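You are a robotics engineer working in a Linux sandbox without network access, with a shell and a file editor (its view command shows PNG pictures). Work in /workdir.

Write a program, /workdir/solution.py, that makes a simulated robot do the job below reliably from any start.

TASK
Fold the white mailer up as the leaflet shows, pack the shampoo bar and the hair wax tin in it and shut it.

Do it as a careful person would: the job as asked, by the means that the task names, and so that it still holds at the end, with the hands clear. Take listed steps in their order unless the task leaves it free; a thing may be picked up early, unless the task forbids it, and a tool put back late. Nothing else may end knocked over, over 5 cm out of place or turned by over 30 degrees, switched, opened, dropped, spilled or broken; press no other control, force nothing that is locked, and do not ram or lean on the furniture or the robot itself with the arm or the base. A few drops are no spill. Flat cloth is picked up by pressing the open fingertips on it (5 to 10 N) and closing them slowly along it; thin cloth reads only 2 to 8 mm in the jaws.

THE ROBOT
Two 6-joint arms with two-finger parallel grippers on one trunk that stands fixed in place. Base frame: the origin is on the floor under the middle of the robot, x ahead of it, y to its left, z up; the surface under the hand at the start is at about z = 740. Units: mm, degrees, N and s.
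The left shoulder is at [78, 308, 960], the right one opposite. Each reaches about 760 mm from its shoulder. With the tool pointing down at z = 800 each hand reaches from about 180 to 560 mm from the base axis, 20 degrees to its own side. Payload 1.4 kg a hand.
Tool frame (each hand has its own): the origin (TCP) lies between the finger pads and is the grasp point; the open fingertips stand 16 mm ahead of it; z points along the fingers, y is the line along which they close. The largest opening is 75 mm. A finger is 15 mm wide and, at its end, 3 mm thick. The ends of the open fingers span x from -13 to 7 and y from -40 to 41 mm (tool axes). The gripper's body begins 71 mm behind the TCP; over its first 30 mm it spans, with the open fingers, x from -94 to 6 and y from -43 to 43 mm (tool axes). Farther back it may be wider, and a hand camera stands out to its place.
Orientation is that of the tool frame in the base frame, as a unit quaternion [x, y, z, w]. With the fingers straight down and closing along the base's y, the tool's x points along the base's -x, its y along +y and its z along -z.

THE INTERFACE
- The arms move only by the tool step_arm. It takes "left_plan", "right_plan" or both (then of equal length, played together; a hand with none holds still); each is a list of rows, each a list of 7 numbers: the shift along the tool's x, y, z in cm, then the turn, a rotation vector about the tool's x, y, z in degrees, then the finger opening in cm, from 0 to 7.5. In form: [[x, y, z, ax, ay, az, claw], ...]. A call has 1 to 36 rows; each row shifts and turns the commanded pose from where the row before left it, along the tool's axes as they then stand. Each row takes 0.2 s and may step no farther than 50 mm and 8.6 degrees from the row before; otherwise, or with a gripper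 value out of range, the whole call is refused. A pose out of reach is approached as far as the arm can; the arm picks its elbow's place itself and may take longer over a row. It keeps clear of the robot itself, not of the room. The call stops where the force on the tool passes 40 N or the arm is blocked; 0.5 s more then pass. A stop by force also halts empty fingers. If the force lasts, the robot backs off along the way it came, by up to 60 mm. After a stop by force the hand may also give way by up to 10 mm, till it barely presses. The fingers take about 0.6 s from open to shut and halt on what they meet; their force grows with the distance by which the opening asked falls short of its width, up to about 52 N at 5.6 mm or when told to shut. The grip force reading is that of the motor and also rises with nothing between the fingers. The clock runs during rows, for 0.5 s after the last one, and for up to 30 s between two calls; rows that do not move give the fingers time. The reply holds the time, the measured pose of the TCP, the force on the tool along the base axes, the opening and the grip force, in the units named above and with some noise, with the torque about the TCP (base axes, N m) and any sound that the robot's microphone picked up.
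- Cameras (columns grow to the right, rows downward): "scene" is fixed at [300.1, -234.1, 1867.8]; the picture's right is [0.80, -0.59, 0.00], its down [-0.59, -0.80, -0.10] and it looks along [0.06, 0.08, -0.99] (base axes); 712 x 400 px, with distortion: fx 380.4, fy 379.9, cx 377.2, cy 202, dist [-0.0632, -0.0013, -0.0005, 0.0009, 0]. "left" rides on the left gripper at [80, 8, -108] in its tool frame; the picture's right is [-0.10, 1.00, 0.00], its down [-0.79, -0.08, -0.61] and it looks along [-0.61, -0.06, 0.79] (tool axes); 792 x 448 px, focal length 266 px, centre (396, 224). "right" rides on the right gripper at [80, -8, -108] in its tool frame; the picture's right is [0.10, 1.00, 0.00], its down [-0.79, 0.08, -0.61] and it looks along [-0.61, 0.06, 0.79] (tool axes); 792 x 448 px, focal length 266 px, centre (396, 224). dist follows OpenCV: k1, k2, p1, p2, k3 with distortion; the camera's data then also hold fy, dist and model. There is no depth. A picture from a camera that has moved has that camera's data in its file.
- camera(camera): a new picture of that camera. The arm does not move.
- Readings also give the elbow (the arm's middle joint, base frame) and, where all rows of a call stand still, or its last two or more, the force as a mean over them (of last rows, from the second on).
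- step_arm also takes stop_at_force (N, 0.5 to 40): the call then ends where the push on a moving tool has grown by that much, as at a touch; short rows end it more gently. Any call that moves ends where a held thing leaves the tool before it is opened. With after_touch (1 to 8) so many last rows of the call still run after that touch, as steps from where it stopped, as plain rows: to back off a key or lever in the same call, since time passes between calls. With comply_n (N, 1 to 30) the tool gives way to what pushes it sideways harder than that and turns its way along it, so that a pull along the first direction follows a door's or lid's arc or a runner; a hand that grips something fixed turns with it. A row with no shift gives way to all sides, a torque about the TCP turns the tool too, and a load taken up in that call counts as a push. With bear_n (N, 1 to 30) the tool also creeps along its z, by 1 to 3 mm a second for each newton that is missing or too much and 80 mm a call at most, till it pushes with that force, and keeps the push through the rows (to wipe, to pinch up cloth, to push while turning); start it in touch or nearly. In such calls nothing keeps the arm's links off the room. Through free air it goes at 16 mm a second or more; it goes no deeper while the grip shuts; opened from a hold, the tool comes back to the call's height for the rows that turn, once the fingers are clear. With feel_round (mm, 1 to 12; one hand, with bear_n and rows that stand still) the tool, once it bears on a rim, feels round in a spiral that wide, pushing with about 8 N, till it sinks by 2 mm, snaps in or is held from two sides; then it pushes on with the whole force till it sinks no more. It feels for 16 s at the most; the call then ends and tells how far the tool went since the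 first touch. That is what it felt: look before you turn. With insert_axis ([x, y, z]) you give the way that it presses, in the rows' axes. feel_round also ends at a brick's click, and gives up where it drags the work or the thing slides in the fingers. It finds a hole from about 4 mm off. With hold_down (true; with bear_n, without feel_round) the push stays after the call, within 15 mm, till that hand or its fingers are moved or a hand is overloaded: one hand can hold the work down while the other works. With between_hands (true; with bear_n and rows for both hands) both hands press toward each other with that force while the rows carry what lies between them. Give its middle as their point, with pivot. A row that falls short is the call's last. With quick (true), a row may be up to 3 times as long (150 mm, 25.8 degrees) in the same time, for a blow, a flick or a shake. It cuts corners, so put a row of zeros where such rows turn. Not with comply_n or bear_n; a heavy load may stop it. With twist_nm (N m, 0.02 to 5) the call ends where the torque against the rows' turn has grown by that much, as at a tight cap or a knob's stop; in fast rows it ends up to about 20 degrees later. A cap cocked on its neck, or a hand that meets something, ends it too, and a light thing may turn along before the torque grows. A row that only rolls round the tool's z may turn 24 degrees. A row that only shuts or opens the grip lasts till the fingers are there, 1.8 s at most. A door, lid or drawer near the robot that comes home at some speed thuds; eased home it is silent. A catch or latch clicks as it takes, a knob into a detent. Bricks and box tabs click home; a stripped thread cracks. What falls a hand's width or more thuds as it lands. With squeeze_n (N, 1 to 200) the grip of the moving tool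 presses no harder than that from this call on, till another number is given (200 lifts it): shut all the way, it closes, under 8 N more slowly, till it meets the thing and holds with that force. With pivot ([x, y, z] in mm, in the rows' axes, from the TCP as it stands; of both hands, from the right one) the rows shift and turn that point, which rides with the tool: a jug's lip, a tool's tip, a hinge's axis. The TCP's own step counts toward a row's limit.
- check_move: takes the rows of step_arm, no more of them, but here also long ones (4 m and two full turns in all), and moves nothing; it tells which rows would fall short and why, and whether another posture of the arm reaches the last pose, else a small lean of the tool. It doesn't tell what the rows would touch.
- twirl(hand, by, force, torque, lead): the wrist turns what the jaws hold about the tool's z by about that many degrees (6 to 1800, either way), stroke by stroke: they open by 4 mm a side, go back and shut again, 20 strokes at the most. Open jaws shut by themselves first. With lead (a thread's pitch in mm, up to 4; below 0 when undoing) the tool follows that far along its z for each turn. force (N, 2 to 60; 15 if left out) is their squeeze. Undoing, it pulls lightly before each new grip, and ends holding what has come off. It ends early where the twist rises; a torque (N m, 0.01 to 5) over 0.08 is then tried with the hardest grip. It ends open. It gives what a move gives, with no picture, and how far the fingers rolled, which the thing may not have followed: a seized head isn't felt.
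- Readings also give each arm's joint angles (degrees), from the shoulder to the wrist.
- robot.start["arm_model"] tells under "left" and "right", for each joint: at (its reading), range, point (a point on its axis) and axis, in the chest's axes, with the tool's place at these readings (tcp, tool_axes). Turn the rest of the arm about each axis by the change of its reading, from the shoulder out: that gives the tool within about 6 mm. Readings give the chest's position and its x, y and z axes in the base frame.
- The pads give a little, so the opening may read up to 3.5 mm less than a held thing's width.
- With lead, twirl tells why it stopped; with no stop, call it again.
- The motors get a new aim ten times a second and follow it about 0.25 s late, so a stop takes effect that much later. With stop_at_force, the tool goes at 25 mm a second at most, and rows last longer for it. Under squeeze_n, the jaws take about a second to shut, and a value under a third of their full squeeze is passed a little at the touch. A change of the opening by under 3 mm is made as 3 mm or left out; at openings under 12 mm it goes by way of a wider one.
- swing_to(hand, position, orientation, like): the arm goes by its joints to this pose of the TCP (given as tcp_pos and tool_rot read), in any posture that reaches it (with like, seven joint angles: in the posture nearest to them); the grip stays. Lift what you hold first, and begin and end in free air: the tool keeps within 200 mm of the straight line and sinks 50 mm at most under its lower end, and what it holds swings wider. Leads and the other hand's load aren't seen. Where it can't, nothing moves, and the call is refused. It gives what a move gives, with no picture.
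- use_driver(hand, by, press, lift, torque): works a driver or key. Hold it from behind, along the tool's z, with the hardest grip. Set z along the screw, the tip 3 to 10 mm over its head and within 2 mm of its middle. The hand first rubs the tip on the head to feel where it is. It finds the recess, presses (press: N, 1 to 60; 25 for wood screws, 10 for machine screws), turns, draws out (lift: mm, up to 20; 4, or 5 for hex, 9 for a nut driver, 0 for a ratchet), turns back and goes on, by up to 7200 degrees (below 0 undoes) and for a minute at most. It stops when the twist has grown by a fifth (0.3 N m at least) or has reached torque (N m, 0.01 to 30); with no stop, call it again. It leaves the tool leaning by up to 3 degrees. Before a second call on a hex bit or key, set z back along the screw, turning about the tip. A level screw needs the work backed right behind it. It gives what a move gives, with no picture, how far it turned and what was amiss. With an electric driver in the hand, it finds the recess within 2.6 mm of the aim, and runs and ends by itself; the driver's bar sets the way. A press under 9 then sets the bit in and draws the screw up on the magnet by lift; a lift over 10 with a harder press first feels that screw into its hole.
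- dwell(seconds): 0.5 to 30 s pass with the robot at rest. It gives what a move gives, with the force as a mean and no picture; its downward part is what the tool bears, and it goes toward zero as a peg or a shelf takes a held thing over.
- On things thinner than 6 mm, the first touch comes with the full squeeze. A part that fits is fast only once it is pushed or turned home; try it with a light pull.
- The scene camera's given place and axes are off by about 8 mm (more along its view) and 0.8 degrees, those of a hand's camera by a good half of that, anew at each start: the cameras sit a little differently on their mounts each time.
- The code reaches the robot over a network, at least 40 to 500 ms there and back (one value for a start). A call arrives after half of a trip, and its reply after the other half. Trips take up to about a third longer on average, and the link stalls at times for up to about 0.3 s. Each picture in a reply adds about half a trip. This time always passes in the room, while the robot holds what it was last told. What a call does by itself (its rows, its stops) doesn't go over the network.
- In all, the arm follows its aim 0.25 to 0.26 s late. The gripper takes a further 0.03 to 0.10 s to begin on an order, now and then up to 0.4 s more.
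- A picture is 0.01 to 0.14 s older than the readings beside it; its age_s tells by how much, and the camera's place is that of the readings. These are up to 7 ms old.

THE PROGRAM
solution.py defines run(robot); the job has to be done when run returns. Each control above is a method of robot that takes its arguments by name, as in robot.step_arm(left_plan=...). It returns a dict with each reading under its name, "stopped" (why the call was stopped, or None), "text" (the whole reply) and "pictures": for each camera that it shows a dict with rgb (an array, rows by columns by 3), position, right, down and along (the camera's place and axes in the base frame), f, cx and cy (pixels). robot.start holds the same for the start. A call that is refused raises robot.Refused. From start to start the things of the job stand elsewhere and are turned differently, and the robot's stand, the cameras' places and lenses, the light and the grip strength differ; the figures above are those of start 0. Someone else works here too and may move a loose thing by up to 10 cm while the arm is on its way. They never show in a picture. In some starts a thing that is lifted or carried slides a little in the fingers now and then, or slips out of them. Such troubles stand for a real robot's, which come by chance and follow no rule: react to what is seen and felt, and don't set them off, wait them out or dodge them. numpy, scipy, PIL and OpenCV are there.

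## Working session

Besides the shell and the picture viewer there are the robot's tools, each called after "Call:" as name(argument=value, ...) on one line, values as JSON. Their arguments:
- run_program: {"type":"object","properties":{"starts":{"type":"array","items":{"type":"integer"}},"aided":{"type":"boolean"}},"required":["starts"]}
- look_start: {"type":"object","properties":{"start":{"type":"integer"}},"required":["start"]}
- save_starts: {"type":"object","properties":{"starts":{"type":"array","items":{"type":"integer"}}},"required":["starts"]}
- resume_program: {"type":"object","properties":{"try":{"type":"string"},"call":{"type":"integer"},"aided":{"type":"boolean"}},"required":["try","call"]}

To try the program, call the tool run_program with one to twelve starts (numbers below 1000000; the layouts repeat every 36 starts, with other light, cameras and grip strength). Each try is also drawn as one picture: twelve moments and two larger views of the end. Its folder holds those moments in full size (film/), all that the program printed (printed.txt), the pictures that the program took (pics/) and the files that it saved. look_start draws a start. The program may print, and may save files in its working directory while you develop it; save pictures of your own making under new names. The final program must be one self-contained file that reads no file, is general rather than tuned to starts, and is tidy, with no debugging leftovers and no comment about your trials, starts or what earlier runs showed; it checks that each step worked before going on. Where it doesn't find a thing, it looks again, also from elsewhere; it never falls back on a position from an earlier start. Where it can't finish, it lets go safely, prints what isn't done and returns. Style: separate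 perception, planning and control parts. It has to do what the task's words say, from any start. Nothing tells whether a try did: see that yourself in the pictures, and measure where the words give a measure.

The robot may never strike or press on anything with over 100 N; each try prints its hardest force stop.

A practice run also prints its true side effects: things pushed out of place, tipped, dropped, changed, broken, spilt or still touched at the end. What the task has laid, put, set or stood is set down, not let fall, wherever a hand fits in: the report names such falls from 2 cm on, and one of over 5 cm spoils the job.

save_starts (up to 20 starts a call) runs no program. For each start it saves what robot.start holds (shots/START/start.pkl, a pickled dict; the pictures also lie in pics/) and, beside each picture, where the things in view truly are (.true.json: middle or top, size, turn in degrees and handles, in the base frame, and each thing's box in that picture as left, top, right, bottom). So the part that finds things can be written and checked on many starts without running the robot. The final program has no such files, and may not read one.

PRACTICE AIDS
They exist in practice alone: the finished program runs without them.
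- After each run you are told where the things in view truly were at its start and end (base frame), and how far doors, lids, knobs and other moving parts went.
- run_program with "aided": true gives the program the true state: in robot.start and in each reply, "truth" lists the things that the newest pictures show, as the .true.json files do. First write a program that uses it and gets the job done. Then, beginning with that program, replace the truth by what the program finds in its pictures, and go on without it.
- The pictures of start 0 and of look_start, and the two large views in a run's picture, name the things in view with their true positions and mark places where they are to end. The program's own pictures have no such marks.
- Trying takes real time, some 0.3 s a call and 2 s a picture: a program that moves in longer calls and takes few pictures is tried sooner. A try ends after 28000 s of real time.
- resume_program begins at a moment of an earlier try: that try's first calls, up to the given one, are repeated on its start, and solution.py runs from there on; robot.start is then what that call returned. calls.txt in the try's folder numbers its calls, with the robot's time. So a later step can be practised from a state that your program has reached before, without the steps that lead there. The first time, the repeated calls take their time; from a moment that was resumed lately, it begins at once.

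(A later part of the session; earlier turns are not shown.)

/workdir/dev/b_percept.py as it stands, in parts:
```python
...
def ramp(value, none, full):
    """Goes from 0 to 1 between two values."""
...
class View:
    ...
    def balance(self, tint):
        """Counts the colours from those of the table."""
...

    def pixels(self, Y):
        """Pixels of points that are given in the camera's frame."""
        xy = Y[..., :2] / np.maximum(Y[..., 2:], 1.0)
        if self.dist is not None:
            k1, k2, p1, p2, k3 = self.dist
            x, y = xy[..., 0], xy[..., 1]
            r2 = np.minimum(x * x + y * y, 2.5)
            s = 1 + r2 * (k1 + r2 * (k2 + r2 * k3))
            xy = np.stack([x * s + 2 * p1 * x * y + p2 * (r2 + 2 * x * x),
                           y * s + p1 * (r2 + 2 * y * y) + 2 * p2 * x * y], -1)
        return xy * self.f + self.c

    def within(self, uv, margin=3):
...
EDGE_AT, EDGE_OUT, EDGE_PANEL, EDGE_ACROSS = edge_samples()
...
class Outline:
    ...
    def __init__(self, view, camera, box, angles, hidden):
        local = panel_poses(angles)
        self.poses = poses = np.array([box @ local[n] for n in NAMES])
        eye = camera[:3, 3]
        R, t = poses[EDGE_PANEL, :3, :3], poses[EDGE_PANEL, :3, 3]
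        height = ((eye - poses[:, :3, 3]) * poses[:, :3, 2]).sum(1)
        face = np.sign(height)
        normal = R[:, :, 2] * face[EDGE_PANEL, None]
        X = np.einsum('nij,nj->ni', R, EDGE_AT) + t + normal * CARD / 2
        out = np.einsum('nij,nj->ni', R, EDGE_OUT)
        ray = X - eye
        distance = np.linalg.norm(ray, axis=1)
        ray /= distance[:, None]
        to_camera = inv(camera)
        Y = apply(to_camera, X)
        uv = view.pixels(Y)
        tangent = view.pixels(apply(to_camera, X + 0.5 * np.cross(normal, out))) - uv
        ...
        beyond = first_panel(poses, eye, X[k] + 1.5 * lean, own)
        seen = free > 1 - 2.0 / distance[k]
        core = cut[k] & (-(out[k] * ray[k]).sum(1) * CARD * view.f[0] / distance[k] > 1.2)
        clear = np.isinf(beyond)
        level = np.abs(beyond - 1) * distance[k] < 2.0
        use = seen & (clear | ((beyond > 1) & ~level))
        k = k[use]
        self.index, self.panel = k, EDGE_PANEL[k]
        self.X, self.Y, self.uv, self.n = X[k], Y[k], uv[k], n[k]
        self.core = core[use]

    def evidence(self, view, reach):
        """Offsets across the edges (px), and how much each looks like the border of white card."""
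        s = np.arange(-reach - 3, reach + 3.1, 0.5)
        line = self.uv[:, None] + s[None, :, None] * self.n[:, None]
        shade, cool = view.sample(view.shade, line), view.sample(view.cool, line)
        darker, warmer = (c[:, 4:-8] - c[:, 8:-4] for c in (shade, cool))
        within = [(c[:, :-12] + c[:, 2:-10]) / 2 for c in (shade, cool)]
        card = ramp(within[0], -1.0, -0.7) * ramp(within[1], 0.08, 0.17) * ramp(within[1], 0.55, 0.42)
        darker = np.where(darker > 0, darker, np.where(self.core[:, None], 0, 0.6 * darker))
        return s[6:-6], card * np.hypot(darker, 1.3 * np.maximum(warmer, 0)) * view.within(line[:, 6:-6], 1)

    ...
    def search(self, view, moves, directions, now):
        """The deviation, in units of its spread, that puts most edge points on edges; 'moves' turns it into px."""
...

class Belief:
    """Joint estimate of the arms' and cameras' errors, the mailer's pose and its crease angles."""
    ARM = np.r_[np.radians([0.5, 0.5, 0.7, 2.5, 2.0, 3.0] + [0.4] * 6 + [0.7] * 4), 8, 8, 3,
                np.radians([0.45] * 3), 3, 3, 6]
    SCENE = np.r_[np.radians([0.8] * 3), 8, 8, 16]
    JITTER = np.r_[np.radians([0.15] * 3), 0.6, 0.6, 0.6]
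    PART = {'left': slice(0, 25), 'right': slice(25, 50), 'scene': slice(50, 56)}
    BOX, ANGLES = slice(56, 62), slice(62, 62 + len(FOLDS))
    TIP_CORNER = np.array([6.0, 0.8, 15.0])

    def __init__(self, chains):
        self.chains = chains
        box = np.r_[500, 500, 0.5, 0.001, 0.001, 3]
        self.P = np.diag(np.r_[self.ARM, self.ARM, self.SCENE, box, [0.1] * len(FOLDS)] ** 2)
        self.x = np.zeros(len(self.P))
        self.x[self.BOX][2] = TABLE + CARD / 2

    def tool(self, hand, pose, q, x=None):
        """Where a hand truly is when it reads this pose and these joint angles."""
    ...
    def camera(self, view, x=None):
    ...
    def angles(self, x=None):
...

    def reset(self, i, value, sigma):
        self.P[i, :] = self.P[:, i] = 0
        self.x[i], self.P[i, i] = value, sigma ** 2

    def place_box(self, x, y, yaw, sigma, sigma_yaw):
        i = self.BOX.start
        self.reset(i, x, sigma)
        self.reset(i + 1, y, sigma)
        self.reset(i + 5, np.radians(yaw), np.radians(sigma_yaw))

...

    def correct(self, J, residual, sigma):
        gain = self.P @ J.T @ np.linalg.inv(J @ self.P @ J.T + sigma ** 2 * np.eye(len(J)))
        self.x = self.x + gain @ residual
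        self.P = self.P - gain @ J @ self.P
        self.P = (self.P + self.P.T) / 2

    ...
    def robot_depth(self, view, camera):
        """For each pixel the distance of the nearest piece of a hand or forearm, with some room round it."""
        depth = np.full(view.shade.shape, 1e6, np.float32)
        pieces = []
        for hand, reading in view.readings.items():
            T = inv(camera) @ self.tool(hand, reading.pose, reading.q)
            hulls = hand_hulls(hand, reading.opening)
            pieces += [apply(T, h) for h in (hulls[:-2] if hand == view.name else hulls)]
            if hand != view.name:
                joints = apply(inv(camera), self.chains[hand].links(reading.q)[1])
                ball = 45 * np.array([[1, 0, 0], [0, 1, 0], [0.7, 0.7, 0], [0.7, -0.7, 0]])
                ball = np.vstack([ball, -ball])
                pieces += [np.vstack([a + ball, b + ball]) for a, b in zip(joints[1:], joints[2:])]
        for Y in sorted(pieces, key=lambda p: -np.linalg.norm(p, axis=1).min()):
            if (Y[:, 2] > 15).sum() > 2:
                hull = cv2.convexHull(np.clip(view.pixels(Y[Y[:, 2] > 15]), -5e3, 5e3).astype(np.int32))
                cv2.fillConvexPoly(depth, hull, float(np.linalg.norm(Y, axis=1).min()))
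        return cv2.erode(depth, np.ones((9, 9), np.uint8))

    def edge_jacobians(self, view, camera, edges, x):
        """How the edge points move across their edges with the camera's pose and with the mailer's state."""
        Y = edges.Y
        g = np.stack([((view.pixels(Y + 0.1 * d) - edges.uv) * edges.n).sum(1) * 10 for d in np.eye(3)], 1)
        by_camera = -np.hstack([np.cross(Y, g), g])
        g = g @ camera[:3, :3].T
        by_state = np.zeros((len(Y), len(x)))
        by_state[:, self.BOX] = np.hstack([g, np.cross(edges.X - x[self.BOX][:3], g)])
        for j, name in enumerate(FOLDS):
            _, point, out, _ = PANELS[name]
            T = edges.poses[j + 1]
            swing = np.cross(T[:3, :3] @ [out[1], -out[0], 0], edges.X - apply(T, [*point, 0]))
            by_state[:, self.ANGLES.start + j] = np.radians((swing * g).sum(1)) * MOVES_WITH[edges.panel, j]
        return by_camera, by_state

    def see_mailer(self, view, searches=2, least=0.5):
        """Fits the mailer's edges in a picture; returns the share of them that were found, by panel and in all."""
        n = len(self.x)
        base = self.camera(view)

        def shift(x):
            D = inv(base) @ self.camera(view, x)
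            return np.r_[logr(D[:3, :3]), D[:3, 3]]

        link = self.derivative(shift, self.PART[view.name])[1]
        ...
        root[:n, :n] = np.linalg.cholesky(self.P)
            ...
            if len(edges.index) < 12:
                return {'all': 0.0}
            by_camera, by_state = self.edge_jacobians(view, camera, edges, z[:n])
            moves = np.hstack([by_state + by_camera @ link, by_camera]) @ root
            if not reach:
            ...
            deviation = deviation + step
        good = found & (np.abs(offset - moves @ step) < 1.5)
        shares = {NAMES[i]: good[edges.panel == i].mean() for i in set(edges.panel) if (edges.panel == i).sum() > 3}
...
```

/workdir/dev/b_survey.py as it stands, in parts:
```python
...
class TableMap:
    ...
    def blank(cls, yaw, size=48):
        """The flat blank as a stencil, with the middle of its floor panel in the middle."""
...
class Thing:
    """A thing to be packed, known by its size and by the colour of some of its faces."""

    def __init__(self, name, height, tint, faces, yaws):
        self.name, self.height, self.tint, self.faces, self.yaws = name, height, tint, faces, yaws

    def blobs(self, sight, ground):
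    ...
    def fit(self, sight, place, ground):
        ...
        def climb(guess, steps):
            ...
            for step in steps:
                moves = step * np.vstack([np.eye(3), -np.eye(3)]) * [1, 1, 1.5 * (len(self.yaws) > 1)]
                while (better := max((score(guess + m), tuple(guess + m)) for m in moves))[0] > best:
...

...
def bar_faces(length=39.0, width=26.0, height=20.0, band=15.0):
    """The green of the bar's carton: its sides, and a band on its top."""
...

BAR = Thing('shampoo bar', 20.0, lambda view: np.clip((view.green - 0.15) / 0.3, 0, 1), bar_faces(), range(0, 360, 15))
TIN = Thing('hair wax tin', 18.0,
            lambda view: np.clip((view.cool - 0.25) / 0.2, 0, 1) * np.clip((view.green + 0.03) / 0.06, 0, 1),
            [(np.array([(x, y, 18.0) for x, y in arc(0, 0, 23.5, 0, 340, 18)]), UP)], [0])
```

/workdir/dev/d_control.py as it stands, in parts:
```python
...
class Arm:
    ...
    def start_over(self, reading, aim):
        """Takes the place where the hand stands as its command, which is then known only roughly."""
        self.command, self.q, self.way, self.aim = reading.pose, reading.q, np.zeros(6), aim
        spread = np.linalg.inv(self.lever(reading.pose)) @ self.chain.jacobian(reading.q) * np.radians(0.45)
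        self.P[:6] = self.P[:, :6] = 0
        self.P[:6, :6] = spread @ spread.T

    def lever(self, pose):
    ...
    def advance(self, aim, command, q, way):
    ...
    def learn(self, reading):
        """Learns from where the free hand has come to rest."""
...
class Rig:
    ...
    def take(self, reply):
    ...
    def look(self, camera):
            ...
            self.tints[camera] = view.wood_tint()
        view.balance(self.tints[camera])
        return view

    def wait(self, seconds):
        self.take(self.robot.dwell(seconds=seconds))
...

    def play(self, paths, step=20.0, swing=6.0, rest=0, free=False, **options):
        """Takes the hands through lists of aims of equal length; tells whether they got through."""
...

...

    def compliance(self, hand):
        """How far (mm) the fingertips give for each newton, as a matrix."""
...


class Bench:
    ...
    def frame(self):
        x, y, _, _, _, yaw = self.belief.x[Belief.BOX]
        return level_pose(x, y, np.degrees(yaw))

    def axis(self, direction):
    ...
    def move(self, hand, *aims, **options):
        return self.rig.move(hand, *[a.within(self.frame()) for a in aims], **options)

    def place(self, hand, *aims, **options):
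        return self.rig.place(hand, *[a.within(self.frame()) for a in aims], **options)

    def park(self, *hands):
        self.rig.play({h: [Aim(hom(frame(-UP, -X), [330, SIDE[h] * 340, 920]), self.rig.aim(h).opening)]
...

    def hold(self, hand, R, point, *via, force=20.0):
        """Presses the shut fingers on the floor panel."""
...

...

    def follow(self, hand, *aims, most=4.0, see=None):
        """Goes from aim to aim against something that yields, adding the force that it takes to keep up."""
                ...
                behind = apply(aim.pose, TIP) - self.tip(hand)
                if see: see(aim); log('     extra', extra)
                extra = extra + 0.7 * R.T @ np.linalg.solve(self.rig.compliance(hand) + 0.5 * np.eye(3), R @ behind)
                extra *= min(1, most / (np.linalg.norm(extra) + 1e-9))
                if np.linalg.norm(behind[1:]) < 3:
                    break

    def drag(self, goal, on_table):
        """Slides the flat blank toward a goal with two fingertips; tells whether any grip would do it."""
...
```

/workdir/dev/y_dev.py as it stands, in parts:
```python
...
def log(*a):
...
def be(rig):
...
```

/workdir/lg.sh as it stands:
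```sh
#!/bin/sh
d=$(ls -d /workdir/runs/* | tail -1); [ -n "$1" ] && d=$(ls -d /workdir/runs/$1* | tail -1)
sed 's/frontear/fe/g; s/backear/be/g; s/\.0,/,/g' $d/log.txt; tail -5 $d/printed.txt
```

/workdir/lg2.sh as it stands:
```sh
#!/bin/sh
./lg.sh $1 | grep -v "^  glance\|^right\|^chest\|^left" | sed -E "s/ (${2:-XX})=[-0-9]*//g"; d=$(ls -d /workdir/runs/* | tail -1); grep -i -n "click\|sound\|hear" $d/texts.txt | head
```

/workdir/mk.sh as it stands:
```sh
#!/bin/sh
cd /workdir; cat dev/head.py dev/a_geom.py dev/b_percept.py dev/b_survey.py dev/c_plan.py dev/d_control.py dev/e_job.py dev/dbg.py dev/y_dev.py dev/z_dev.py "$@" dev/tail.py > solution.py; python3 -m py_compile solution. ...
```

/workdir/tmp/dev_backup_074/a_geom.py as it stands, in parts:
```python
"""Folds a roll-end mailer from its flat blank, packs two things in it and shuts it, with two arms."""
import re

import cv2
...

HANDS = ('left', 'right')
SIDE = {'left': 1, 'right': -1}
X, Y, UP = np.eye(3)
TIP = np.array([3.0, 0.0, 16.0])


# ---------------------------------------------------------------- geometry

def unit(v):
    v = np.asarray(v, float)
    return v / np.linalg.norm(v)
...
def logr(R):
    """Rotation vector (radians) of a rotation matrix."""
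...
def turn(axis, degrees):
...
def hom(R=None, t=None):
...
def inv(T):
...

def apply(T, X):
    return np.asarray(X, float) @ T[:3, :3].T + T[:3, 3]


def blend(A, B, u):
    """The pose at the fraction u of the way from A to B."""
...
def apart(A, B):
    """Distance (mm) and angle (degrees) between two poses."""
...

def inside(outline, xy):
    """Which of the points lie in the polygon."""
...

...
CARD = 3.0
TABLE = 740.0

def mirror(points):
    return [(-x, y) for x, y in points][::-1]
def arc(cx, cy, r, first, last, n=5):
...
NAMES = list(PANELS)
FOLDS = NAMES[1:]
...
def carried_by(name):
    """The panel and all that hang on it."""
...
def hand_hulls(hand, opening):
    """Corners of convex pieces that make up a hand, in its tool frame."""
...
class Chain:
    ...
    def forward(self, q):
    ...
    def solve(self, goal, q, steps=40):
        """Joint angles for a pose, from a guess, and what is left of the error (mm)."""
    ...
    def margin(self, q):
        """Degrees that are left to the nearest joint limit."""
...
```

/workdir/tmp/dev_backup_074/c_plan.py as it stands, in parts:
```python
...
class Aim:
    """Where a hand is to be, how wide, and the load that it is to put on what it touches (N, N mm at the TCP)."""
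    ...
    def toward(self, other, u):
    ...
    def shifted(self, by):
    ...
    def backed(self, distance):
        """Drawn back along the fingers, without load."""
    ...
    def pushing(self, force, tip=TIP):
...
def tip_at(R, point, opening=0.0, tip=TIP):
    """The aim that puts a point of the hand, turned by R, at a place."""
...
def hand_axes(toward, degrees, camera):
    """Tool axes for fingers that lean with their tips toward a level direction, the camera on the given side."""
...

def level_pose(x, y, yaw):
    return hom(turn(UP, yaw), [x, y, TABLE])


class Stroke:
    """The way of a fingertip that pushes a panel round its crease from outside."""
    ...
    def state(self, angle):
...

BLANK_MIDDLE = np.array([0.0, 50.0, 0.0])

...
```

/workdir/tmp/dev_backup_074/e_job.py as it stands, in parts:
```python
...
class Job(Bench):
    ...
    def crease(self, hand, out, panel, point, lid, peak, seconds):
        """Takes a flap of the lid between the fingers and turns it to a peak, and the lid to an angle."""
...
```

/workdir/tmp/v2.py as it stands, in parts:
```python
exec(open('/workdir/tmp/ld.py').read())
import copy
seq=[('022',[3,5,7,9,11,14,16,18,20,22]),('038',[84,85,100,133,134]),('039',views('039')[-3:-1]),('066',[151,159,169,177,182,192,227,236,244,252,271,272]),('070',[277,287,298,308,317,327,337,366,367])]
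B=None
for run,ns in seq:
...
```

```bash
cd /workdir; ./lg2.sh 066 "topL|topR" | cut -c1-190 | head -64; for s in 0 4 5 9 10 25 62 98; do echo $s; ./lg2.sh 055_start$s "feL|feR|beL|beR" | grep -v "^cal\|checkp" | tail -4 | cut -c1-170; done
```

```text
150 t=260 front r tip [ 44.4 -56.8  28.4] aim [ 44.  -51.5  33. ] F [-0.4 -2.  20.1] w2.7 T[413, -1, 742, -91, 0] front=90 feR=-9 back=80 beR=-8 lid=7 feL=-9 beL=-8
154 t=268 ear70 l tip [-92.9  29.3  13.2] aim [-92.4  28.1  14.6] F [-1.2  5.  -2.2] w0.0 T[413, -1, 742, -91, 1] beL=65 front=91 feR=-9 feL=-9 back=85 beR=-8
155 t=271 reached 159 M 45 l tip [-56.4  41.2  13.5] aim [-55.6  39.1  12.7] F [-1.5 -2.7  1.1] w0.0 T[413, -1, 742, -91, 0] beL=157 front=90 feR=-9 back=64 feL=-9 lid=7
  see 161 beL 93.4 T[413, -1, 742, -91, 0] front=90 feR=-9 beL=93 feL=-9 back=64 beR=-8
164 t=292 ear70 l tip [-90.6 -22.   18.6] aim [-92.4 -26.2  17.5] F [-1.9  1.4 -0.9] w0.0 T[413, -1, 742, -91, 0] feL=83 front=90 feR=-9 beL=93 back=64 beR=-8
165 t=295 reached 163 M 45 l tip [-53.8 -40.5  17.4] aim [-55.6 -37.4  17.5] F [ 0.   3.7 -1.5] w0.0 T[413, -1, 742, -91, 0] feL=161 front=90 feR=-9 beL=93 back=64 beR=-8
  see 171 feL 96.1 T[413, -1, 742, -91, 0] front=90 feR=-9 feL=96 beL=93 back=64 beR=-8
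174 t=315 straddled l tip [-81.1  12.1  13.3] aim [-80.  12.  13.] F [ 1.5  2.1 -0.8] w3.0 T[413, -1, 742, -91, 0] feL=91 beL=91 front=90 feR=-9 back=64 beR=-8 lid=7
  see 179 back 64.2 T[413, -1, 742, -91, 0] front=90 feR=-9 feL=91 beL=91 back=64 beR=-8 lid=7
180 t=327 nudged l tip [-100.7   69.9   96.6] aim [-100.    69.1   96.7] F [ 0.6 -7.8  0.4] w0.0 T[413, -1, 742, -91, 0] wingL=2 front=90 feR=-9 beL=91 lid=7 back=85 beR=-8 feL=91
  see 184 back 84.9 T[413, -2, 742, -91, 0] front=90 feR=-9 wingL=2 back=85 beR=-8 beL=91 feL=91
checkpoint 184
185 t=334 tipped r tip [ 47.4 -51.7  37.8] aim [ 48.  -52.5  38.2] F [-4.7  4.4 -1.3] w2.7 T[412, -3, 752, -91, 7] front=90 feR=-9 outerR=7 wingL=2 back=85 beR=-8 beL=91 feL=91
190 t=341 under l tip [-192.6  -15.4    2.6] aim [-193.2  -15.     1.5] F [-1.9  3.7 -1.6] w0.0 T[412, -3, 752, -91, 7] front=90 feR=-9 outerR=7 back=85 beR=-8 feL=91 lid=7
191 t=345 down r tip [ 46.3 -60.   27.8] aim [ 43.  -52.5  33. ] F [ 0.9  0.9 20.3] w2.7 T[411, -5, 742, -91, 0] innerL=3 front=90 feR=-9 outerR=1 outerL=7 back=85 beR=-8 feL=91 lid=7
193 t=351 raised l tip [-78.2 -14.9 113.6] aim [-80.4 -15.  111.5] F [-0.7  0.2  0.5] w0.0 T[411, -5, 742, -92, 0] innerL=7 front=90 feR=-9 wingL=2 outerR=1 outerL=88 feL=91 beL=91 back=84 l
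checkpoint 193
194 t=355 anchored o[-83.4  -1.3  30.9] l tip [-48.9  -1.   83.3] aim [-50.7   0.   84.4] F [-6.2 -1.8  2.6] w62.7 T[411, -5, 741, -92, 0] innerL=13 outerL=90 feL=92 front=90 beL=91 feR=-9 w
195 t=360 rolled o[-81.6   0.2  29.4] l tip [-60.6   0.1  33. ] aim [-63.9  -0.   32.8] F [-7.7 -3.1  0.8] w21.3 T[412, -6, 742, -92, 1] outerL=90 innerL=63 feL=93 beL=90 front=91 feR=-9 win
checkpoint 195
196 t=363 rocked o[-82.3   0.7  32.2] l tip [-69.5   0.8  33.7] aim [-67.7   0.   34.1] F [-6.3 -2.9 -0.7] w12.9 T[412, -6, 741, -92, 0] innerL=98 outerL=89 feL=89 beL=90 front=90 feR=-9 win
197 t=366 rocked o[-83.1   0.9  34.1] l tip [-72.2   0.6  35.2] aim [-72.8  -0.   33.5] F [1.4 1.2 0.1] w11.0 T[411, -6, 743, -92, 1] innerL=113 outerL=90 feL=90 beL=90 front=91 feR=-9 wingL
199 t=370 dragged o[-86.2  -1.1  24.8] l tip [-75.9  -1.1  24.7] aim [-74.8   0.   32. ] F [1.8 2.5 7.8] w10.3 T[411, -6, 741, -92, 0] innerL=108 outerL=90 feL=90 beL=90 front=90 feR=-9 oute
201 t=378 dragged o[-89.7  -6.7  15.3] l tip [-80.2  -6.7  15.1] aim [-75.2   0.   32. ] F [ 1.1  2.4 16.1] w9.5 T[411, -6, 741, -92, 0] innerL=99 outerL=90 feL=90 beL=90 front=90 feR=-9 out
208 t=392 pressed l tip [-82.1  -9.3  62.3] aim [-79.  -5.  64.] F [-0.9 -1.2 12.7] w0.0 T[411, -6, 741, -91, 0] innerL=98 outerL=90 front=90 feL=90 feR=-9 beL=90 wingL=2 outerR=1 lid=7 back
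checkpoint 212
216 t=414 front l tip [-46.6 -51.2  32.1] aim [-44.  -51.5  33. ] F [-0.9  0.3 20. ] w2.7 T[414, -5, 742, -91, 1] feL=90 front=90 innerL=98 outerL=90 beL=90 feR=-9 back=89 lid=7 wingL=1
219 t=423 ear70 r tip [91.9 29.3 12.3] aim [92.4 26.4 11.1] F [ 2.5  5.1 -6.1] w0.0 T[414, -5, 742, -91, 0] beR=64 outerR=1 feL=90 front=90 innerL=98 outerL=90 feR=-9 beL=89 wingR=-1 back=89
222 t=428 reached 155 M 76 r tip [58.  38.6  7.6] aim [55.6 37.6 10.8] F [ 2.  -3.1  0.6] w0.0 T[415, -4, 742, -90, 0] beR=157 feL=89 front=89 outerR=1 innerL=98 outerL=90 back=89 beL=89 feR
  see 228 beR 93.5 T[415, -4, 742, -90, 0] outerR=1 front=89 innerL=98 outerL=90 beR=94 feR=-9 beL=89 wingR=-1 back=89 wingL=1
230 t=448 ear70 r tip [ 90.2 -24.4  19. ] aim [ 92.4 -26.4  17.9] F [ 1.6 -3.7  1.1] w0.0 T[415, -4, 742, -90, 0] feR=80 outerR=1 front=89 beR=94 innerL=98 outerL=90 beL=89 wingR=-1 back=89 
231 t=451 reached 159 M 45 r tip [ 54.6 -38.6  17.7] aim [ 55.6 -37.6  17.7] F [ 0.   3.2 -0.3] w0.0 T[415, -4, 742, -90, 0] feR=159 front=89 innerL=98 outerR=1 beR=94 outerL=90 beL=89 back=
  see 237 feR 94.5 T[415, -4, 742, -90, 0] front=89 outerR=1 innerL=98 outerL=90 feR=94 beR=94 wingR=-1 back=89 wingL=1
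240 t=473 straddled r tip [79.9 12.9 13.6] aim [80. 12. 13.] F [ 0.5 -0.1 -1. ] w4.2 T[415, -4, 742, -90, 0] beR=91 feR=92 outerR=1 front=89 innerL=98 outerL=90 back=89 wingR=-1 lid=5
  see 245 back 88.7 T[415, -4, 742, -90, 0] front=89 innerL=98 outerL=90 feR=92 wingR=-1 beR=91 outerR=1 lid=5 back=89 wingL=1
checkpoint 245
246 t=482 tipped l tip [-49.  -52.   39.3] aim [-48.9 -54.7  38.1] F [3.3 5.2 0.2] w2.7 T[415, -4, 753, -91, 8] feR=92 front=89 innerL=98 outerL=90 beR=91 wingR=-1 outerR=1 back=89 lid=5 win
250 t=489 under r tip [194.4 -14.1   2.6] aim [193.2 -15.    1.5] F [ 1.7  3.4 -1.6] w0.0 T[415, -4, 753, -91, 8] front=89 innerL=98 outerL=90 outerR=-1 back=89 wingL=1 lid=5 feR=92 beR=91
251 t=493 down l tip [-46.6 -55.1  31.9] aim [-43.9 -54.7  33. ] F [-1.1 -1.8 22.5] w2.7 T[415, -3, 742, -91, 0] innerR=2 front=90 innerL=98 outerL=90 outerR=6 back=89 wingL=1 lid=5 feR=92 b
253 t=499 raised r tip [ 78.2 -14.  114.5] aim [ 80.4 -15.  111.5] F [ 2.   0.5 -2.8] w0.0 T[415, -3, 742, -91, 0] innerR=7 front=90 innerL=98 outerL=90 wingR=-1 beL=89 outerR=88 feR=92 beR=
checkpoint 253
254 t=503 anchored o[82.1 -0.2 33.3] r tip [48.4 -0.4 85.2] aim [50.9  0.  84. ] F [ 5.8 -0.6  2.3] w61.9 T[415, -3, 741, -91, 0] innerR=13 outerR=90 feR=92 beR=91 front=90 innerL=98 outerL=
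255 t=508 rolled o[80.9  1.9 29.4] r tip [59.9  1.9 33.1] aim [63.9  0.  32.8] F [ 7.1 -2.1  2.1] w21.3 T[415, -3, 741, -91, 0] outerR=90 innerR=60 feR=91 beR=91 front=90 innerL=98 outerL=90
checkpoint 255
256 t=511 rocked o[82.2  2.5 33.5] r tip [68.2  2.6 35.2] aim [67.1  0.  34.2] F [2.  0.5 1.1] w14.1 T[415, -3, 741, -91, 0] innerR=92 outerR=89 feR=89 beR=90 front=90 innerL=98 outerL=90 wi
257 t=514 rocked o[82.2  2.2 34.8] r tip [71.3  2.1 35.9] aim [72.2  0.  33.5] F [-1.   2.   0.9] w11.0 T[415, -3, 742, -91, 0] innerR=111 outerR=90 feR=90 beR=90 front=90 innerL=98 outerL=9
259 t=519 dragged o[83.7 -1.8 28.9] r tip [74.2 -1.9 28.9] aim [75.2  0.  32. ] F [-0.1 -0.8 12. ] w9.5 T[415, -3, 741, -91, 0] innerR=100 outerR=90 feR=90 beR=90 front=90 innerL=98 outerL=9
265 t=531 pressed r tip [ 79.5 -10.3  63.2] aim [79. -5. 64.] F [ 0.9 -2.  14.7] w0.0 T[415, -3, 741, -91, 0] innerR=99 outerR=90 front=90 feR=90 innerL=98 beR=90 outerL=90 wingR=-1 beL=90 l
checkpoint 269
checkpoint 273
0
  see 56 back 66.6 T[427, -8, 741, 178, 0] back=67 lid=29 tuck=1
58 t=148 waited r tip [-1.  18.4 38.8] aim [ 0.  17.6 38.4] F [3.4 4.1 3.7] w0.0 T[427, -8, 741, 178, 0] back=131 lid=20 tuck=1
59 t=151 back r tip [-0.  87.9 34.5] aim [ 0.  89.  34.7] F [ 3.  -0.4  0.3] w0.0 T[427, -8, 741, 178, 0] back=78 lid=23
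  see 60 back 77.6 T[427, -8, 741, 178, 0] back=78 lid=23
4
  !! margin right -1 joint 4 aim 8
  !! STOP 71 None ["right hand out of reach, approached as far as the arm can: row 8 (row 8: the arm can't take that pose from this posture; short by 6.0 mm and 1.0 degre
71 t=196 back r tip [ 3.2 44.2 52.1] aim [ 3.2 44.2 52.1] F [0.9 0.2 1.8] w0.0 T[431, 38, 741, -154, 0] 
  see 72 back 0.0 T[431, 38, 741, -154, 0] 
5
  see 71 back 62.7 T[403, 9, 741, -173, 0] back=63 lid=9 tuck=1
73 t=180 waited r tip [-1.9 18.  37.8] aim [ 0.  17.6 38.4] F [0.6 2.2 2.6] w0.0 T[403, 9, 741, -173, 0] back=130 lid=9 tuck=1
74 t=184 back r tip [-0.1 86.4 36.3] aim [ 0.  89.  34.7] F [ 5.9 -0.8  1.9] w0.0 T[403, 9, 741, -173, 0] back=75 lid=9 tuck=1
  see 75 back 75.0 T[403, 9, 741, -173, 0] back=75 lid=9 tuck=1
9
  see 55 back 63.1 T[390, -15, 741, -176, 0] back=63 lid=9 tuck=1
57 t=139 waited r tip [-1.9 16.6 38.2] aim [-0.  17.6 38.4] F [0.4 2.7 2.6] w0.0 T[390, -15, 741, -176, 0] back=133 lid=9 tuck=1
58 t=143 back r tip [-0.6 87.1 35.7] aim [-0.  89.  34.7] F [ 3.3 -0.9  2.2] w0.0 T[390, -15, 741, -176, 0] back=77 lid=9 tuck=1
  see 59 back 77.2 T[390, -15, 741, -176, 0] back=77 lid=9 tuck=1
10
  see 56 back 63.0 T[410, 1, 741, 10, 0] back=63 front=1 lid=9 tuck=1
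58 t=149 waited l tip [ 0.3 17.1 38.7] aim [ 0.  17.6 38.4] F [-1.2  2.6  2.8] w0.0 T[410, 1, 741, 10, 0] back=132 lid=8 tuck=1
59 t=152 back l tip [ 1.2 88.7 37.2] aim [ 0.  89.  34.7] F [ 3.4 -1.7 -1.1] w0.0 T[410, 1, 741, 10, 0] back=77 lid=8 tuck=1
  see 60 back 76.6 T[410, 1, 741, 10, 0] back=77 lid=8 tuck=1
25
  see 68 back -0.0 T[410, 9, 741, 13, 0] 
70 t=190 waited l tip [-1.3 15.3 35.4] aim [-0.  17.6 38.4] F [-2.3  0.5  1. ] w0.0 T[410, 9, 741, 13, 0] 
71 t=193 back l tip [-0.6 87.2 36. ] aim [-0.  89.  34.7] F [-2.4  0.   1.2] w0.0 T[410, 9, 741, 13, 0] 
  see 72 back -0.0 T[410, 9, 741, 13, 0] 
62
  see 65 back 0.4 T[399, -5, 741, 180, 0] lid=7
67 t=165 waited r tip [ 3.1 15.2 34.4] aim [ 0.  17.6 38.4] F [0.9 0.6 0.7] w0.0 T[399, -5, 741, 180, 0] lid=7
68 t=169 back r tip [-1.9 90.4 35.4] aim [ 0.  89.  34.7] F [-1.  -0.6 -1.9] w0.0 T[399, -5, 741, 180, 0] lid=7
  see 69 back 0.4 T[399, -5, 741, 180, 0] lid=7
98
  see 55 back 63.1 T[390, -15, 741, -176, 0] back=63 lid=9 tuck=1
57 t=139 waited r tip [-1.9 16.6 38.2] aim [-0.  17.6 38.4] F [0.4 2.7 2.6] w0.0 T[390, -15, 741, -176, 0] back=133 lid=9 tuck=1
58 t=143 back r tip [-0.6 87.1 35.7] aim [-0.  89.  34.7] F [ 3.3 -0.9  2.2] w0.0 T[390, -15, 741, -176, 0] back=77 lid=9 tuck=1
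  see 59 back 77.2 T[390, -15, 741, -176, 0] back=77 lid=9 tuck=1
```

```bash
cd /workdir; cp -r dev tmp/dev_backup_074b; python3 - <<'EOF'
s=open('dev/a_geom.py').read()
s=s.replace("import re\n","import copy\nimport re\n")
s=s.replace("HANDS = ('left', 'right')\n","HANDS = ('left', 'right')\nCAMERAS = ('scene', *HANDS)\nOTHER = {'left': 'right', 'right': 'left'}\n")
s=s.replace('''

# ---------------------------------------------------------------- geometry
''','''

class Trouble(Exception):
    """Something did not go as planned."""


# ---------------------------------------------------------------- geometry
''')
s=s.replace('''def apply(T, X):
    return np.asarray(X, float)''','''def apply(T, points):
    return np.asarray(points, float)''')
open('dev/a_geom.py','w').write(s)

s=open('dev/b_percept.py').read()
s=s.replace('''    def pixels(self, Y):
        """Pixels of points that are given in the camera's frame."""
        xy = Y[..., :2] / np.maximum(Y[..., 2:], 1.0)''','''    def pixels(self, points):
        """Pixels of points that are given in the camera's frame."""
        xy = points[..., :2] / np.maximum(points[..., 2:], 1.0)''')
a=s.index("        X = np.einsum('nij,nj->ni', R, EDGE_AT)"); b=s.index("    def evidence(")
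import re
t=s[a:b]; t=re.sub(r'(?<![\w.])X\b','world',t); t=re.sub(r'(?<![\w.])Y\b','near',t); t=t.replace('self.X, self.Y','self.world, self.local').replace('near','seen_at')
t=t.replace("self.core = core[use]","self.core, self.facing = core[use], normal[k, 2]")
s=s[:a]+t+s[b:]
s=s.replace('''        card = ramp(within[0], -1.0, -0.7) * ramp(within[1], 0.08, 0.17) * ramp(within[1], 0.55, 0.42)
''','''        white = np.interp(self.facing, [-0.4, 0.2], [0.0, 0.17])[:, None]
        card = ramp(within[0], -1.25, -0.95) * ramp(within[1], white - 0.09, white) * ramp(within[1], 0.55, 0.42)
''')
s=s.replace('''        for Y in sorted(pieces, key=lambda p: -np.linalg.norm(p, axis=1).min()):
            if (Y[:, 2] > 15).sum() > 2:
                hull = cv2.convexHull(np.clip(view.pixels(Y[Y[:, 2] > 15]), -5e3, 5e3).astype(np.int32))
                cv2.fillConvexPoly(depth, hull, float(np.linalg.norm(Y, axis=1).min()))''','''        for piece in sorted(pieces, key=lambda p: -np.linalg.norm(p, axis=1).min()):
            ahead = piece[piece[:, 2] > 15]
            if len(ahead) > 2:
                hull = cv2.convexHull(np.clip(view.pixels(ahead), -5e3, 5e3).astype(np.int32))
                cv2.fillConvexPoly(depth, hull, float(np.linalg.norm(piece, axis=1).min()))''')
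s=s.replace('''        Y = edges.Y
        g = np.stack([((view.pixels(Y + 0.1 * d) - edges.uv) * edges.n).sum(1) * 10 for d in np.eye(3)], 1)
        by_camera = -np.hstack([np.cross(Y, g), g])
        g = g @ camera[:3, :3].T
        by_state = np.zeros((len(Y), len(x)))''','''        g = np.stack([((view.pixels(edges.local + 0.1 * d) - edges.uv) * edges.n).sum(1) * 10 for d in np.eye(3)], 1)
        by_camera = -np.hstack([np.cross(edges.local, g), g])
        g = g @ camera[:3, :3].T
        by_state = np.zeros((len(g), len(x)))''').replace("edges.X","edges.world")
s=s.replace('''class Belief:
''','''class Fit:
    """For each edge point that should be in view: its panel, and whether it was found."""

    def __init__(self, panels=(), found=()):
        self.panels, self.found = np.array(panels, int), np.array(found, bool)

    def __add__(self, other):
        return Fit(np.r_[self.panels, other.panels], np.r_[self.found, other.found])

    def of(self, panel):
        """The part that tells about one crease."""
        moved = np.isin(self.panels, [NAMES.index(name) for name in carried_by(panel)])
        return Fit(self.panels[moved], self.found[moved])

    def score(self):
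        return self.found.sum() - 1.3 * (~self.found).sum()

    def confirms(self, share):
        return len(self.found) >= 10 and self.found.mean() >= share

    def denies(self, share):
        return len(self.found) >= 10 and self.found.mean() < share


class Belief:
''')
a=s.index("    def place_box("); b=s.index("    def correct(")
s=s[:a]+'''    def copy(self):
        twin = copy.copy(self)
        twin.x, twin.P = self.x.copy(), self.P.copy()
        return twin

    def frame(self):
        """The mailer's frame, with z counted from the table."""
        x, y, _, _, _, yaw = self.x[self.BOX]
        return level_pose(x, y, np.degrees(yaw))

    def loosen(self, sigma, sigma_yaw, sigma_angles=0.0):
        i = np.r_[self.BOX.start + np.array([0, 1, 5]), self.ANGLES]
        self.P[i, i] += np.r_[sigma, sigma, np.radians(sigma_yaw), [sigma_angles] * len(FOLDS)] ** 2
        return self

    def move_box(self, pose, sigma, sigma_yaw):
        self.x[self.BOX.start + np.array([0, 1, 5])] = pose[0, 3], pose[1, 3], np.radians(yaw_of(pose))
        return self.loosen(sigma, sigma_yaw)

    def expect(self, sigma, **angles):
        for name, value in angles.items():
            i = self.ANGLES.start + FOLDS.index(name)
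            self.P[i, :] = self.P[:, i] = 0
            self.x[i], self.P[i, i] = value, sigma ** 2
        return self

    def wander(self, hand):
        """Allows for an arm's errors not being quite the same in each posture."""
        i = self.PART[hand].start + np.r_[0:6, 16:19]
        self.P[i, i] += self.WANDER ** 2

'''+s[b:]
a=s.index("    def reset("); b=s.index("    def copy(")
s=s[:a]+s[b:]
s=s.replace("    JITTER =","    WANDER = np.r_[np.radians([0.04] * 3 + [0.1] * 3), 0.3, 0.3, 0.3]\n    JITTER =")
s=s.replace("box = np.r_[500, 500, 0.5, 0.001, 0.001, 3]","box = np.r_[1, 1, 0.5, 0.001, 0.001, 0.01]")
s=s.replace('''    def see_mailer(self, view, searches=2, least=0.5):
        """Fits the mailer's edges in a picture; returns the share of them that were found, by panel and in all."""''','''    def see_mailer(self, view, searches=2):
        """Fits the mailer's edges in a picture, and learns from that if enough of them are found."""''')
s=s.replace("                return {'all': 0.0}\n","                return Fit()\n")
a=s.index("        good = found & (np.abs(offset")
s=s[:a]+'''        fit = Fit(edges.panel, found & (np.abs(offset - moves @ step) < 1.5))
        if fit.confirms(0.55):
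            self.x = self.x + (root @ deviation)[:n]
            self.P = (root @ np.linalg.solve(information, root.T))[:n, :n]
            self.P = (self.P + self.P.T) / 2
        return fit

    def see(self, views, searches=2):
        return sum((self.see_mailer(view, searches) for view in views), Fit())

    def take_best(self, views, guesses, enough=2.0):
        """Becomes the guess that fits the views best, or the first that fits well enough."""
        best = None
        for guess in guesses:
            fit = guess.see(views, 3)
            if best is None or fit.score() > best.score():
                best, self.x, self.P = fit, guess.x, guess.P
            if best.confirms(enough):
                break
        return best

    def otherwise_bent(self, panel):
        """Guesses for a crease that is not as it was thought to be."""
        return (self.copy().expect(7, **{panel: angle}) for angle in range(0, 131, 16))

    def elsewhere(self):
        """Guesses for a mailer that is not where it was thought to be, the nearest first."""
        yield self.copy().loosen(10, 4, 3)
        for yaw in (0, 25, -25):
            for x, y in [(0, 0)] + arc(0, 0, 70, 0, 300, 6):
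                yield self.copy().move_box(self.frame() @ hom(turn(UP, yaw), [x, y, 0]), 25, 8).loosen(0, 0, 2)
'''
open('dev/b_percept.py','w').write(s)

s=open('dev/a_geom.py').read()
s=s.replace('''def inside(outline''','''def yaw_of(T):
    return np.degrees(np.arctan2(T[1, 0], T[0, 0]))


def inside(outline''')
s=s.replace('''def mirror(points):''','''def level_pose(x, y, yaw):
    return hom(turn(UP, yaw), [x, y, TABLE])


def mirror(points):''')
open('dev/a_geom.py','w').write(s)

s=open('dev/c_plan.py').read()
s=s.replace('''def level_pose(x, y, yaw):
    return hom(turn(UP, yaw), [x, y, TABLE])


''','')
a=s.index("BLANK_MIDDLE =")
s=s[:a]+'''def outward(chain, point):
    """The level direction and the distance from an arm's base to a point."""
    way = np.array([*(np.asarray(point)[:2] - chain.points[0, :2]), 0])
    return unit(way), np.linalg.norm(way)


def from_above(chain, point, opening=0.0, lean=0.0, tilt=0.0, spin=0.0):
    """An easy aim for a point of the base frame: the farther it is, the more the fingers lean outward."""
    out, far = outward(chain, point)
    R = hand_axes(out, np.clip((far - 400) / 4 + lean, -20, 38), -out)
    return tip_at(turn(out, tilt) @ R @ turn(UP, spin), point, opening)


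def overlook(chain, hand, target, short, height, lean=0.0, tilt=0.0, spin=0.0):
    """An aim from which a hand's camera sees a place on the table."""
    out, far = outward(chain, target)
    point = chain.points[0] * [1, 1, 0] + out * np.clip(far - short, 290, 490) + (TABLE + height) * UP
    return from_above(chain, point, 75, lean, SIDE[hand] * tilt, SIDE[hand] * spin)


def room_for(chain, hand, poses):
    """For poses that follow one another: the degrees left to a joint's end, or 0 where it can't be."""
    out = outward(chain, poses[0][:3, 3])[0]
    q = np.radians([0, 30, 90, 60, 90, 0])
    q[0] = np.arctan2(out[1], out[0]) * np.sign(chain.axes[0, 2])
    q[5] = np.clip(-logr(chain.forward(q)[:3, :3].T @ poses[0][:3, :3])[2], *chain.limits[5])
    body, rooms = np.vstack(hand_hulls(hand, 0)[-3:]), []
    for pose in poses:
        q, short = chain.solve(pose, q)
        x, _, z = apply(pose, body).T
        rooms.append(0 if short > 1 or ((x < 195) & (z < 960)).any() else chain.margin(q))
    return np.array(rooms)


BLANK_MIDDLE = np.array([0.0, 50.0, 0.0])
PRESS_POINTS = np.array([(s * x, y, CARD) for s in (1, -1) for x, y in
                         [(180, 0), (115, 0), (100, 82), (100, -80), (40, -82), (95, 165), (35, 238), (35, 160)]])


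def blank_between(now, goal, u):
    """The mailer's frame part way to a goal, turning about the middle of the blank."""
    return blend(now @ hom(t=BLANK_MIDDLE), goal @ hom(t=BLANK_MIDDLE), u) @ hom(t=-BLANK_MIDDLE)


def plan_drag(chains, now, goal, near_edge):
    """The frames through which two fingertips can slide the flat blank toward a goal, and each hand's track."""
    frames = [blank_between(now, goal, u) for u in np.linspace(0, 1, 11)]
    tracks = np.stack([apply(T, PRESS_POINTS) for T in frames], 1)
    rooms, arms = {}, {}
    for hand, chain in chains.items():
        rooms[hand] = np.array([room_for(chain, hand, [from_above(chain, p).pose for p in track]) for track in tracks])
        rooms[hand] *= tracks[..., 0] > near_edge + 25
        out = np.array([[outward(chain, p)[0] for p in track] for track in tracks])
        arms[hand] = tracks[:, :, None] + out[:, :, None] * np.array([-200, -150, -100, -50, 0, 45, 90])[:, None]
    options = []
    for i, j in np.ndindex(len(tracks), len(tracks)):
        gap = np.linalg.norm(arms['left'][i][:, :, None] - arms['right'][j][:, None], axis=-1).min((1, 2))
        span = np.linalg.norm(PRESS_POINTS[i] - PRESS_POINTS[j])
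        room = np.minimum(rooms['left'][i], rooms['right'][j])
        n = np.cumprod((room > 9) & (gap > 130) & (tracks[i, :, 1] - tracks[j, :, 1] > 90) & (span > 180)).sum()
        options.append((n + min(room[:n].min(), 25) / 100 + min(span, 320) / 1000 if n else 0, n, i, j))
    _, n, i, j = max(options)
    if n < 2:
        raise Trouble('the blank is out of reach')
    return frames[:n], {'left': tracks[i, :n], 'right': tracks[j, :n]}


def grip_at(place, heading, lean, tilt=0.0):
    """The grip across a thing that lies on the table, with the fingers leaning toward a heading (degrees)."""
    along = turn(UP, heading)[:, 0]
    return tip_at(turn(along, tilt) @ hand_axes(along, lean, -along), [*place[:2], TABLE + 5], 75)


def plan_grip(chain, hand, thing, place, leans, spot=None):
    """The heading, lean and tilt that leave the arm most room at a thing, and at a spot to put it; or None."""
    options = []
    for heading in place[2] + np.array(thing.headings):
        for lean in leans:
            for tilt in (0, 8, -8):
                grip = grip_at(place, heading, lean, tilt)
                room = room_for(chain, hand, [grip.backed(55).pose, grip.pose, grip.shifted(25 * UP).pose]).min()
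                if spot is not None and room > 6:
                    room = min(room, room_for(chain, hand, [grip_at(spot, 0, lean, tilt).pose])[0])
                if room > 6:
                    options.append((min(room, 25) - abs(tilt) - abs(lean - 20) / 10, heading, lean, tilt))
                    break
    return max(options)[1:] if options else None
'''
open('dev/c_plan.py','w').write(s)

s=open('dev/b_survey.py').read()
s=s.replace('''    def __init__(self, name, height, tint, faces, yaws):
        self.name, self.height, self.tint, self.faces, self.yaws = name, height, tint, faces, yaws
''','''    WIDTH = 52.0

    def __init__(self, name, height, tint, faces, circular):
        self.name, self.height, self.tint, self.faces, self.circular = name, height, tint, faces, circular
        self.yaws = [0] if circular else range(0, 360, 15)
        self.headings = range(0, 360, 30 if circular else 180)
''').replace('''faces."""

    WIDTH''','''faces."""
    WIDTH''')
s=s.replace("1.5 * (len(self.yaws) > 1)","0 if self.circular else 1.5").replace("bar_faces(), range(0, 360, 15))","bar_faces(), False)").replace("UP)], [0])","UP)], True)")
open('dev/b_survey.py','w').write(s)

s=open('dev/d_control.py').read()
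s=s.replace('''        self.command, self.q, self.way, self.aim = reading.pose, reading.q, np.zeros(6), aim
        spread''','''        self.command, self.q, self.way, self.aim = reading.pose, reading.q, np.zeros(6), aim
        self.doubt(reading)

    def doubt(self, reading):
        spread''')
a=s.index("    def play("); b=s.index("    def compliance(")
s=s[:a]+'''    def send(self, rows, options):
        """One call to the arms; returns why it stopped early, if it did."""
        try:
            reply = self.robot.step_arm(**{h + '_plan': [row for row, _ in r] for h, r in rows.items()}, **options)
        except self.robot.Refused as refusal:
            raise Trouble(f'a move was refused: {refusal}') from refusal
        self.take(reply)
        short = max(map(float, re.findall(r'short by ([\\d.]+) mm', reply['text'])), default=0)
        for hand, r in rows.items():
            arm = self.arms[hand]
            arm.advance(*r[-1][1])
            if reply['stopped'] or short > 12:
                arm.start_over(self.readings[hand], Aim(self.tool(hand), arm.aim.opening))
            elif short:
                arm.doubt(self.readings[hand])
        return reply['stopped'] or ('a pose was out of reach' if short > 12 else None)

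    def play(self, paths, step=20.0, swing=6.0, rest=0, free=False, carrying=False, **options):
        """Takes the hands through lists of aims of equal length. Free hands learn from where they come to rest."""
        rows = self.rows(paths, step, swing)
        for r in rows.values():
            r += [([0.0] * 6 + r[-1][0][6:], r[-1][1])] * (rest + free)
        for i in range(0, len(next(iter(rows.values()))), 36):
            stopped = self.send({h: r[i:i + 36] for h, r in rows.items()}, options)
            if stopped:
                slipped = re.search(r'row (\\d+).*held thing left', stopped)
                if carrying or not slipped:
                    raise Trouble(stopped)
                left = {h: [state[0] for _, state in r[i + int(slipped[1]) - 1:]] for h, r in rows.items()}
                return self.play(left, step, swing, 0, free, **options)
        if free:
            for h in rows:
                self.arms[h].learn(self.readings[h])

    def move(self, hand, *aims, **options):
        self.play({hand: aims}, **options)

    def travel(self, **paths):
        """Moves free hands at a good pace."""
        self.play(paths, step=40, swing=8, free=True)

    def place(self, hand, *aims, within=1.0, **options):
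        """Moves a free hand, and corrects it till its fingertips are that near (mm) to the last aim."""
        self.move(hand, *aims, free=True, **options)
        for _ in range(3):
            if np.linalg.norm(apply(self.tool(hand), TIP) - apply(aims[-1].pose, TIP)) < within:
                break
            self.arms[hand].q = self.readings[hand].q
            self.move(hand, aims[-1], free=True)

'''+s[b:]
s=s.replace('''        x, y, _, _, _, yaw = self.belief.x[Belief.BOX]
        return level_pose(x, y, np.degrees(yaw))
''','''        return self.belief.frame()

    def angle(self, panel):
        return self.belief.angles()[panel]
''')
s=s.replace("        return self.rig.move(hand, *[","        self.rig.move(hand, *[").replace("        return self.rig.place(hand, *[","        self.rig.place(hand, *[")
a=s.index("    def park("); b=s.index("    def hold(")
s=s[:a]+'''    def park(self, *hands, height=180):
        self.rig.travel(**{h: [Aim(hom(frame(-UP, -X), [330, SIDE[h] * 340, TABLE + height]), 75)] for h in hands})

    def withdraw(self):
        """Takes the load off both hands, opens them a little and brings them away from the work."""
        for hand in HANDS:
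            here = Aim(self.rig.tool(hand), self.rig.readings[hand].opening)
            opened = here.opened(min(here.opening + 16, 75))
            away = opened.backed(60)
            high = from_above(self.rig.chains[hand], [*away.pose[:2, 3], TABLE + 250], opened.opening)
            for aim in (here, opened, away, away.toward(high, 0.3).shifted(40 * UP), high):
                with contextlib.suppress(Trouble):
                    self.rig.move(hand, aim, rest=1)
            for height in (270, 180):
                with contextlib.suppress(Trouble):
                    self.park(hand, height=height)

    def glance(self, *cameras, slid=1.5, **bent):
        """Updates the mailer's pose and creases from new pictures; 'bent' gives the likely angles of fresh folds."""
        views = [self.rig.look(camera) for camera in cameras]
        prior = self.belief.loosen(slid, slid / 2, slid / 1.5).expect(6, **bent).copy()
        fit = self.belief.see(views)
        for panel in bent:
            if fit.of(panel).denies(0.55):
                fit = self.belief.take_best(views, prior.otherwise_bent(panel))
                prior.expect(4, **{panel: self.angle(panel)})
        if fit.denies(0.55):
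            views = views if 'scene' in cameras else [self.rig.look('scene'), *views]
            fit = self.belief.take_best(views, prior.elsewhere(), 0.8)
            if not fit.confirms(0.65):
                self.belief.x, self.belief.P = prior.x, prior.P
                raise Trouble('the mailer does not look as it should')
        return fit

    def approach(self, hand, *aims, within=1.0, **options):
        """Brings a hand to where it is to begin, looks from there and sets it right."""
        self.move(hand, *aims, step=30, free=True, **options)
        for _ in range(3):
            before = self.frame() @ aims[-1].pose
            self.glance(hand)
            if apart(before, self.frame() @ aims[-1].pose)[0] < 12:
                return self.place(hand, aims[-1], within=within)
            self.move(hand, self.aim(hand).backed(40), aims[-1].backed(40), aims[-1], free=True)
        raise Trouble('the mailer keeps moving')

'''+s[b:]
s=s.replace("    def follow(self, hand, *aims, most=4.0, see=None):","    def follow(self, hand, *aims, most=4.0):").replace("                if see: see(aim); log('     extra', extra)\n","").replace("if np.linalg.norm(behind[1:]) < 3:","if np.linalg.norm(behind[1:]) < 3.5:")
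a=s.index("    def drag(")
s=s[:a]+'''    def drag(self, goal, near_edge, force=6.0):
        """Slides the flat blank some way toward a goal under one fingertip of each hand."""
        rig = self.rig
        frames, tracks = plan_drag(rig.chains, self.frame(), goal, near_edge)
        aims = {h: [from_above(rig.chains[h], point) for point in tracks[h]] for h in HANDS}
        rig.travel(**{h: [aims[h][0].shifted(70 * UP)] for h in HANDS})
        self.glance(*HANDS, slid=0.3)
        if apart(frames[0], self.frame())[0] > 10:
            return
        rig.play({h: [aims[h][0].shifted(10 * UP)] for h in HANDS}, free=True)
        rig.play({h: [aims[h][0].pushing(-2 * UP), aims[h][0].pushing(-force * UP)] for h in HANDS}, step=4)
        held = [apply(inv(self.frame()) @ rig.tool(h), TIP) for h in HANDS]
        ways = {h: [unit(way) for way in np.gradient(tracks[h], axis=0)] for h in HANDS}
        rig.play({h: [aim.pushing(force * (0.6 * way - UP)) for aim, way in zip(aims[h], ways[h])] for h in HANDS},
                 step=10, swing=4, rest=1)
        tips = [apply(rig.tool(h), TIP) for h in HANDS]
        pose, local = (hom(frame(UP, a - b), (a + b) / 2) for a, b in (tips, held))
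        self.belief.move_box(pose @ inv(local), 8, 4)
        here = {h: Aim(rig.tool(h), 0) for h in HANDS}
        rig.play({h: [here[h].shifted(3 * UP), here[h].shifted(20 * UP), here[h].shifted(80 * UP)] for h in HANDS}, free=True)
        self.glance(*CAMERAS)
'''
s=s.replace('''        view.balance(self.tints[camera])
''','''        view.balance(self.tints[camera])
        if camera in HANDS:
            self.belief.wander(camera)
''')
open('dev/d_control.py','w').write(s)
s=open('dev/a_geom.py').read()
s=s.replace("import copy\n","import contextlib\nimport copy\n")
open('dev/a_geom.py','w').write(s)
EOF
sed -n '/^class Outline/,/def evidence/p' dev/b_percept.py
```

```text
class Outline:
    """The mailer's edges as a camera should see them."""

    def __init__(self, view, camera, box, angles, hidden):
        local = panel_poses(angles)
        self.poses = poses = np.array([box @ local[n] for n in NAMES])
        eye = camera[:3, 3]
        R, t = poses[EDGE_PANEL, :3, :3], poses[EDGE_PANEL, :3, 3]
        height = ((eye - poses[:, :3, 3]) * poses[:, :3, 2]).sum(1)
        face = np.sign(height)
        normal = R[:, :, 2] * face[EDGE_PANEL, None]
        world = np.einsum('nij,nj->ni', R, EDGE_AT) + t + normal * CARD / 2
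        out = np.einsum('nij,nj->ni', R, EDGE_OUT)
        ray = world - eye
        distance = np.linalg.norm(ray, axis=1)
        ray /= distance[:, None]
        to_camera = inv(camera)
        seen_at = apply(to_camera, world)
        uv = view.pixels(seen_at)
        tangent = view.pixels(apply(to_camera, world + 0.5 * np.cross(normal, out))) - uv
        n = tangent[:, ::-1] * [1, -1] / (np.linalg.norm(tangent, axis=1, keepdims=True) + 1e-9)
        spread = ((view.pixels(apply(to_camera, world + 0.5 * out)) - uv) * n).sum(1) * 2
        n *= np.sign(spread)[:, None]
        cut = EDGE_ACROSS < 0
        keep = (seen_at[:, 2] > 25) & view.within(uv) & (np.abs(spread) > 0.12) & ((normal * ray).sum(1) < -0.15)
        keep &= cut | (face[EDGE_ACROSS] != face[EDGE_PANEL])
        keep &= view.sample(hidden, uv) > distance
        k = np.nonzero(keep)[0]
        own = EDGE_PANEL[k]
        lean = (3.0 / np.abs(spread[k]))[:, None] * out[k]
        free = first_panel(poses, eye, world[k] - np.minimum(1, 3 / np.linalg.norm(lean, axis=1))[:, None] * lean, own)
        beyond = first_panel(poses, eye, world[k] + 1.5 * lean, own)
        seen = free > 1 - 2.0 / distance[k]
        core = cut[k] & (-(out[k] * ray[k]).sum(1) * CARD * view.f[0] / distance[k] > 1.2)
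        clear = np.isinf(beyond)
        level = np.abs(beyond - 1) * distance[k] < 2.0
        use = seen & (clear | ((beyond > 1) & ~level))
        k = k[use]
        self.index, self.panel = k, EDGE_PANEL[k]
        self.world, self.local, self.uv, self.n = world[k], seen_at[k], uv[k], n[k]
        self.core, self.facing = core[use], normal[k, 2]

    def evidence(self, view, reach):
```

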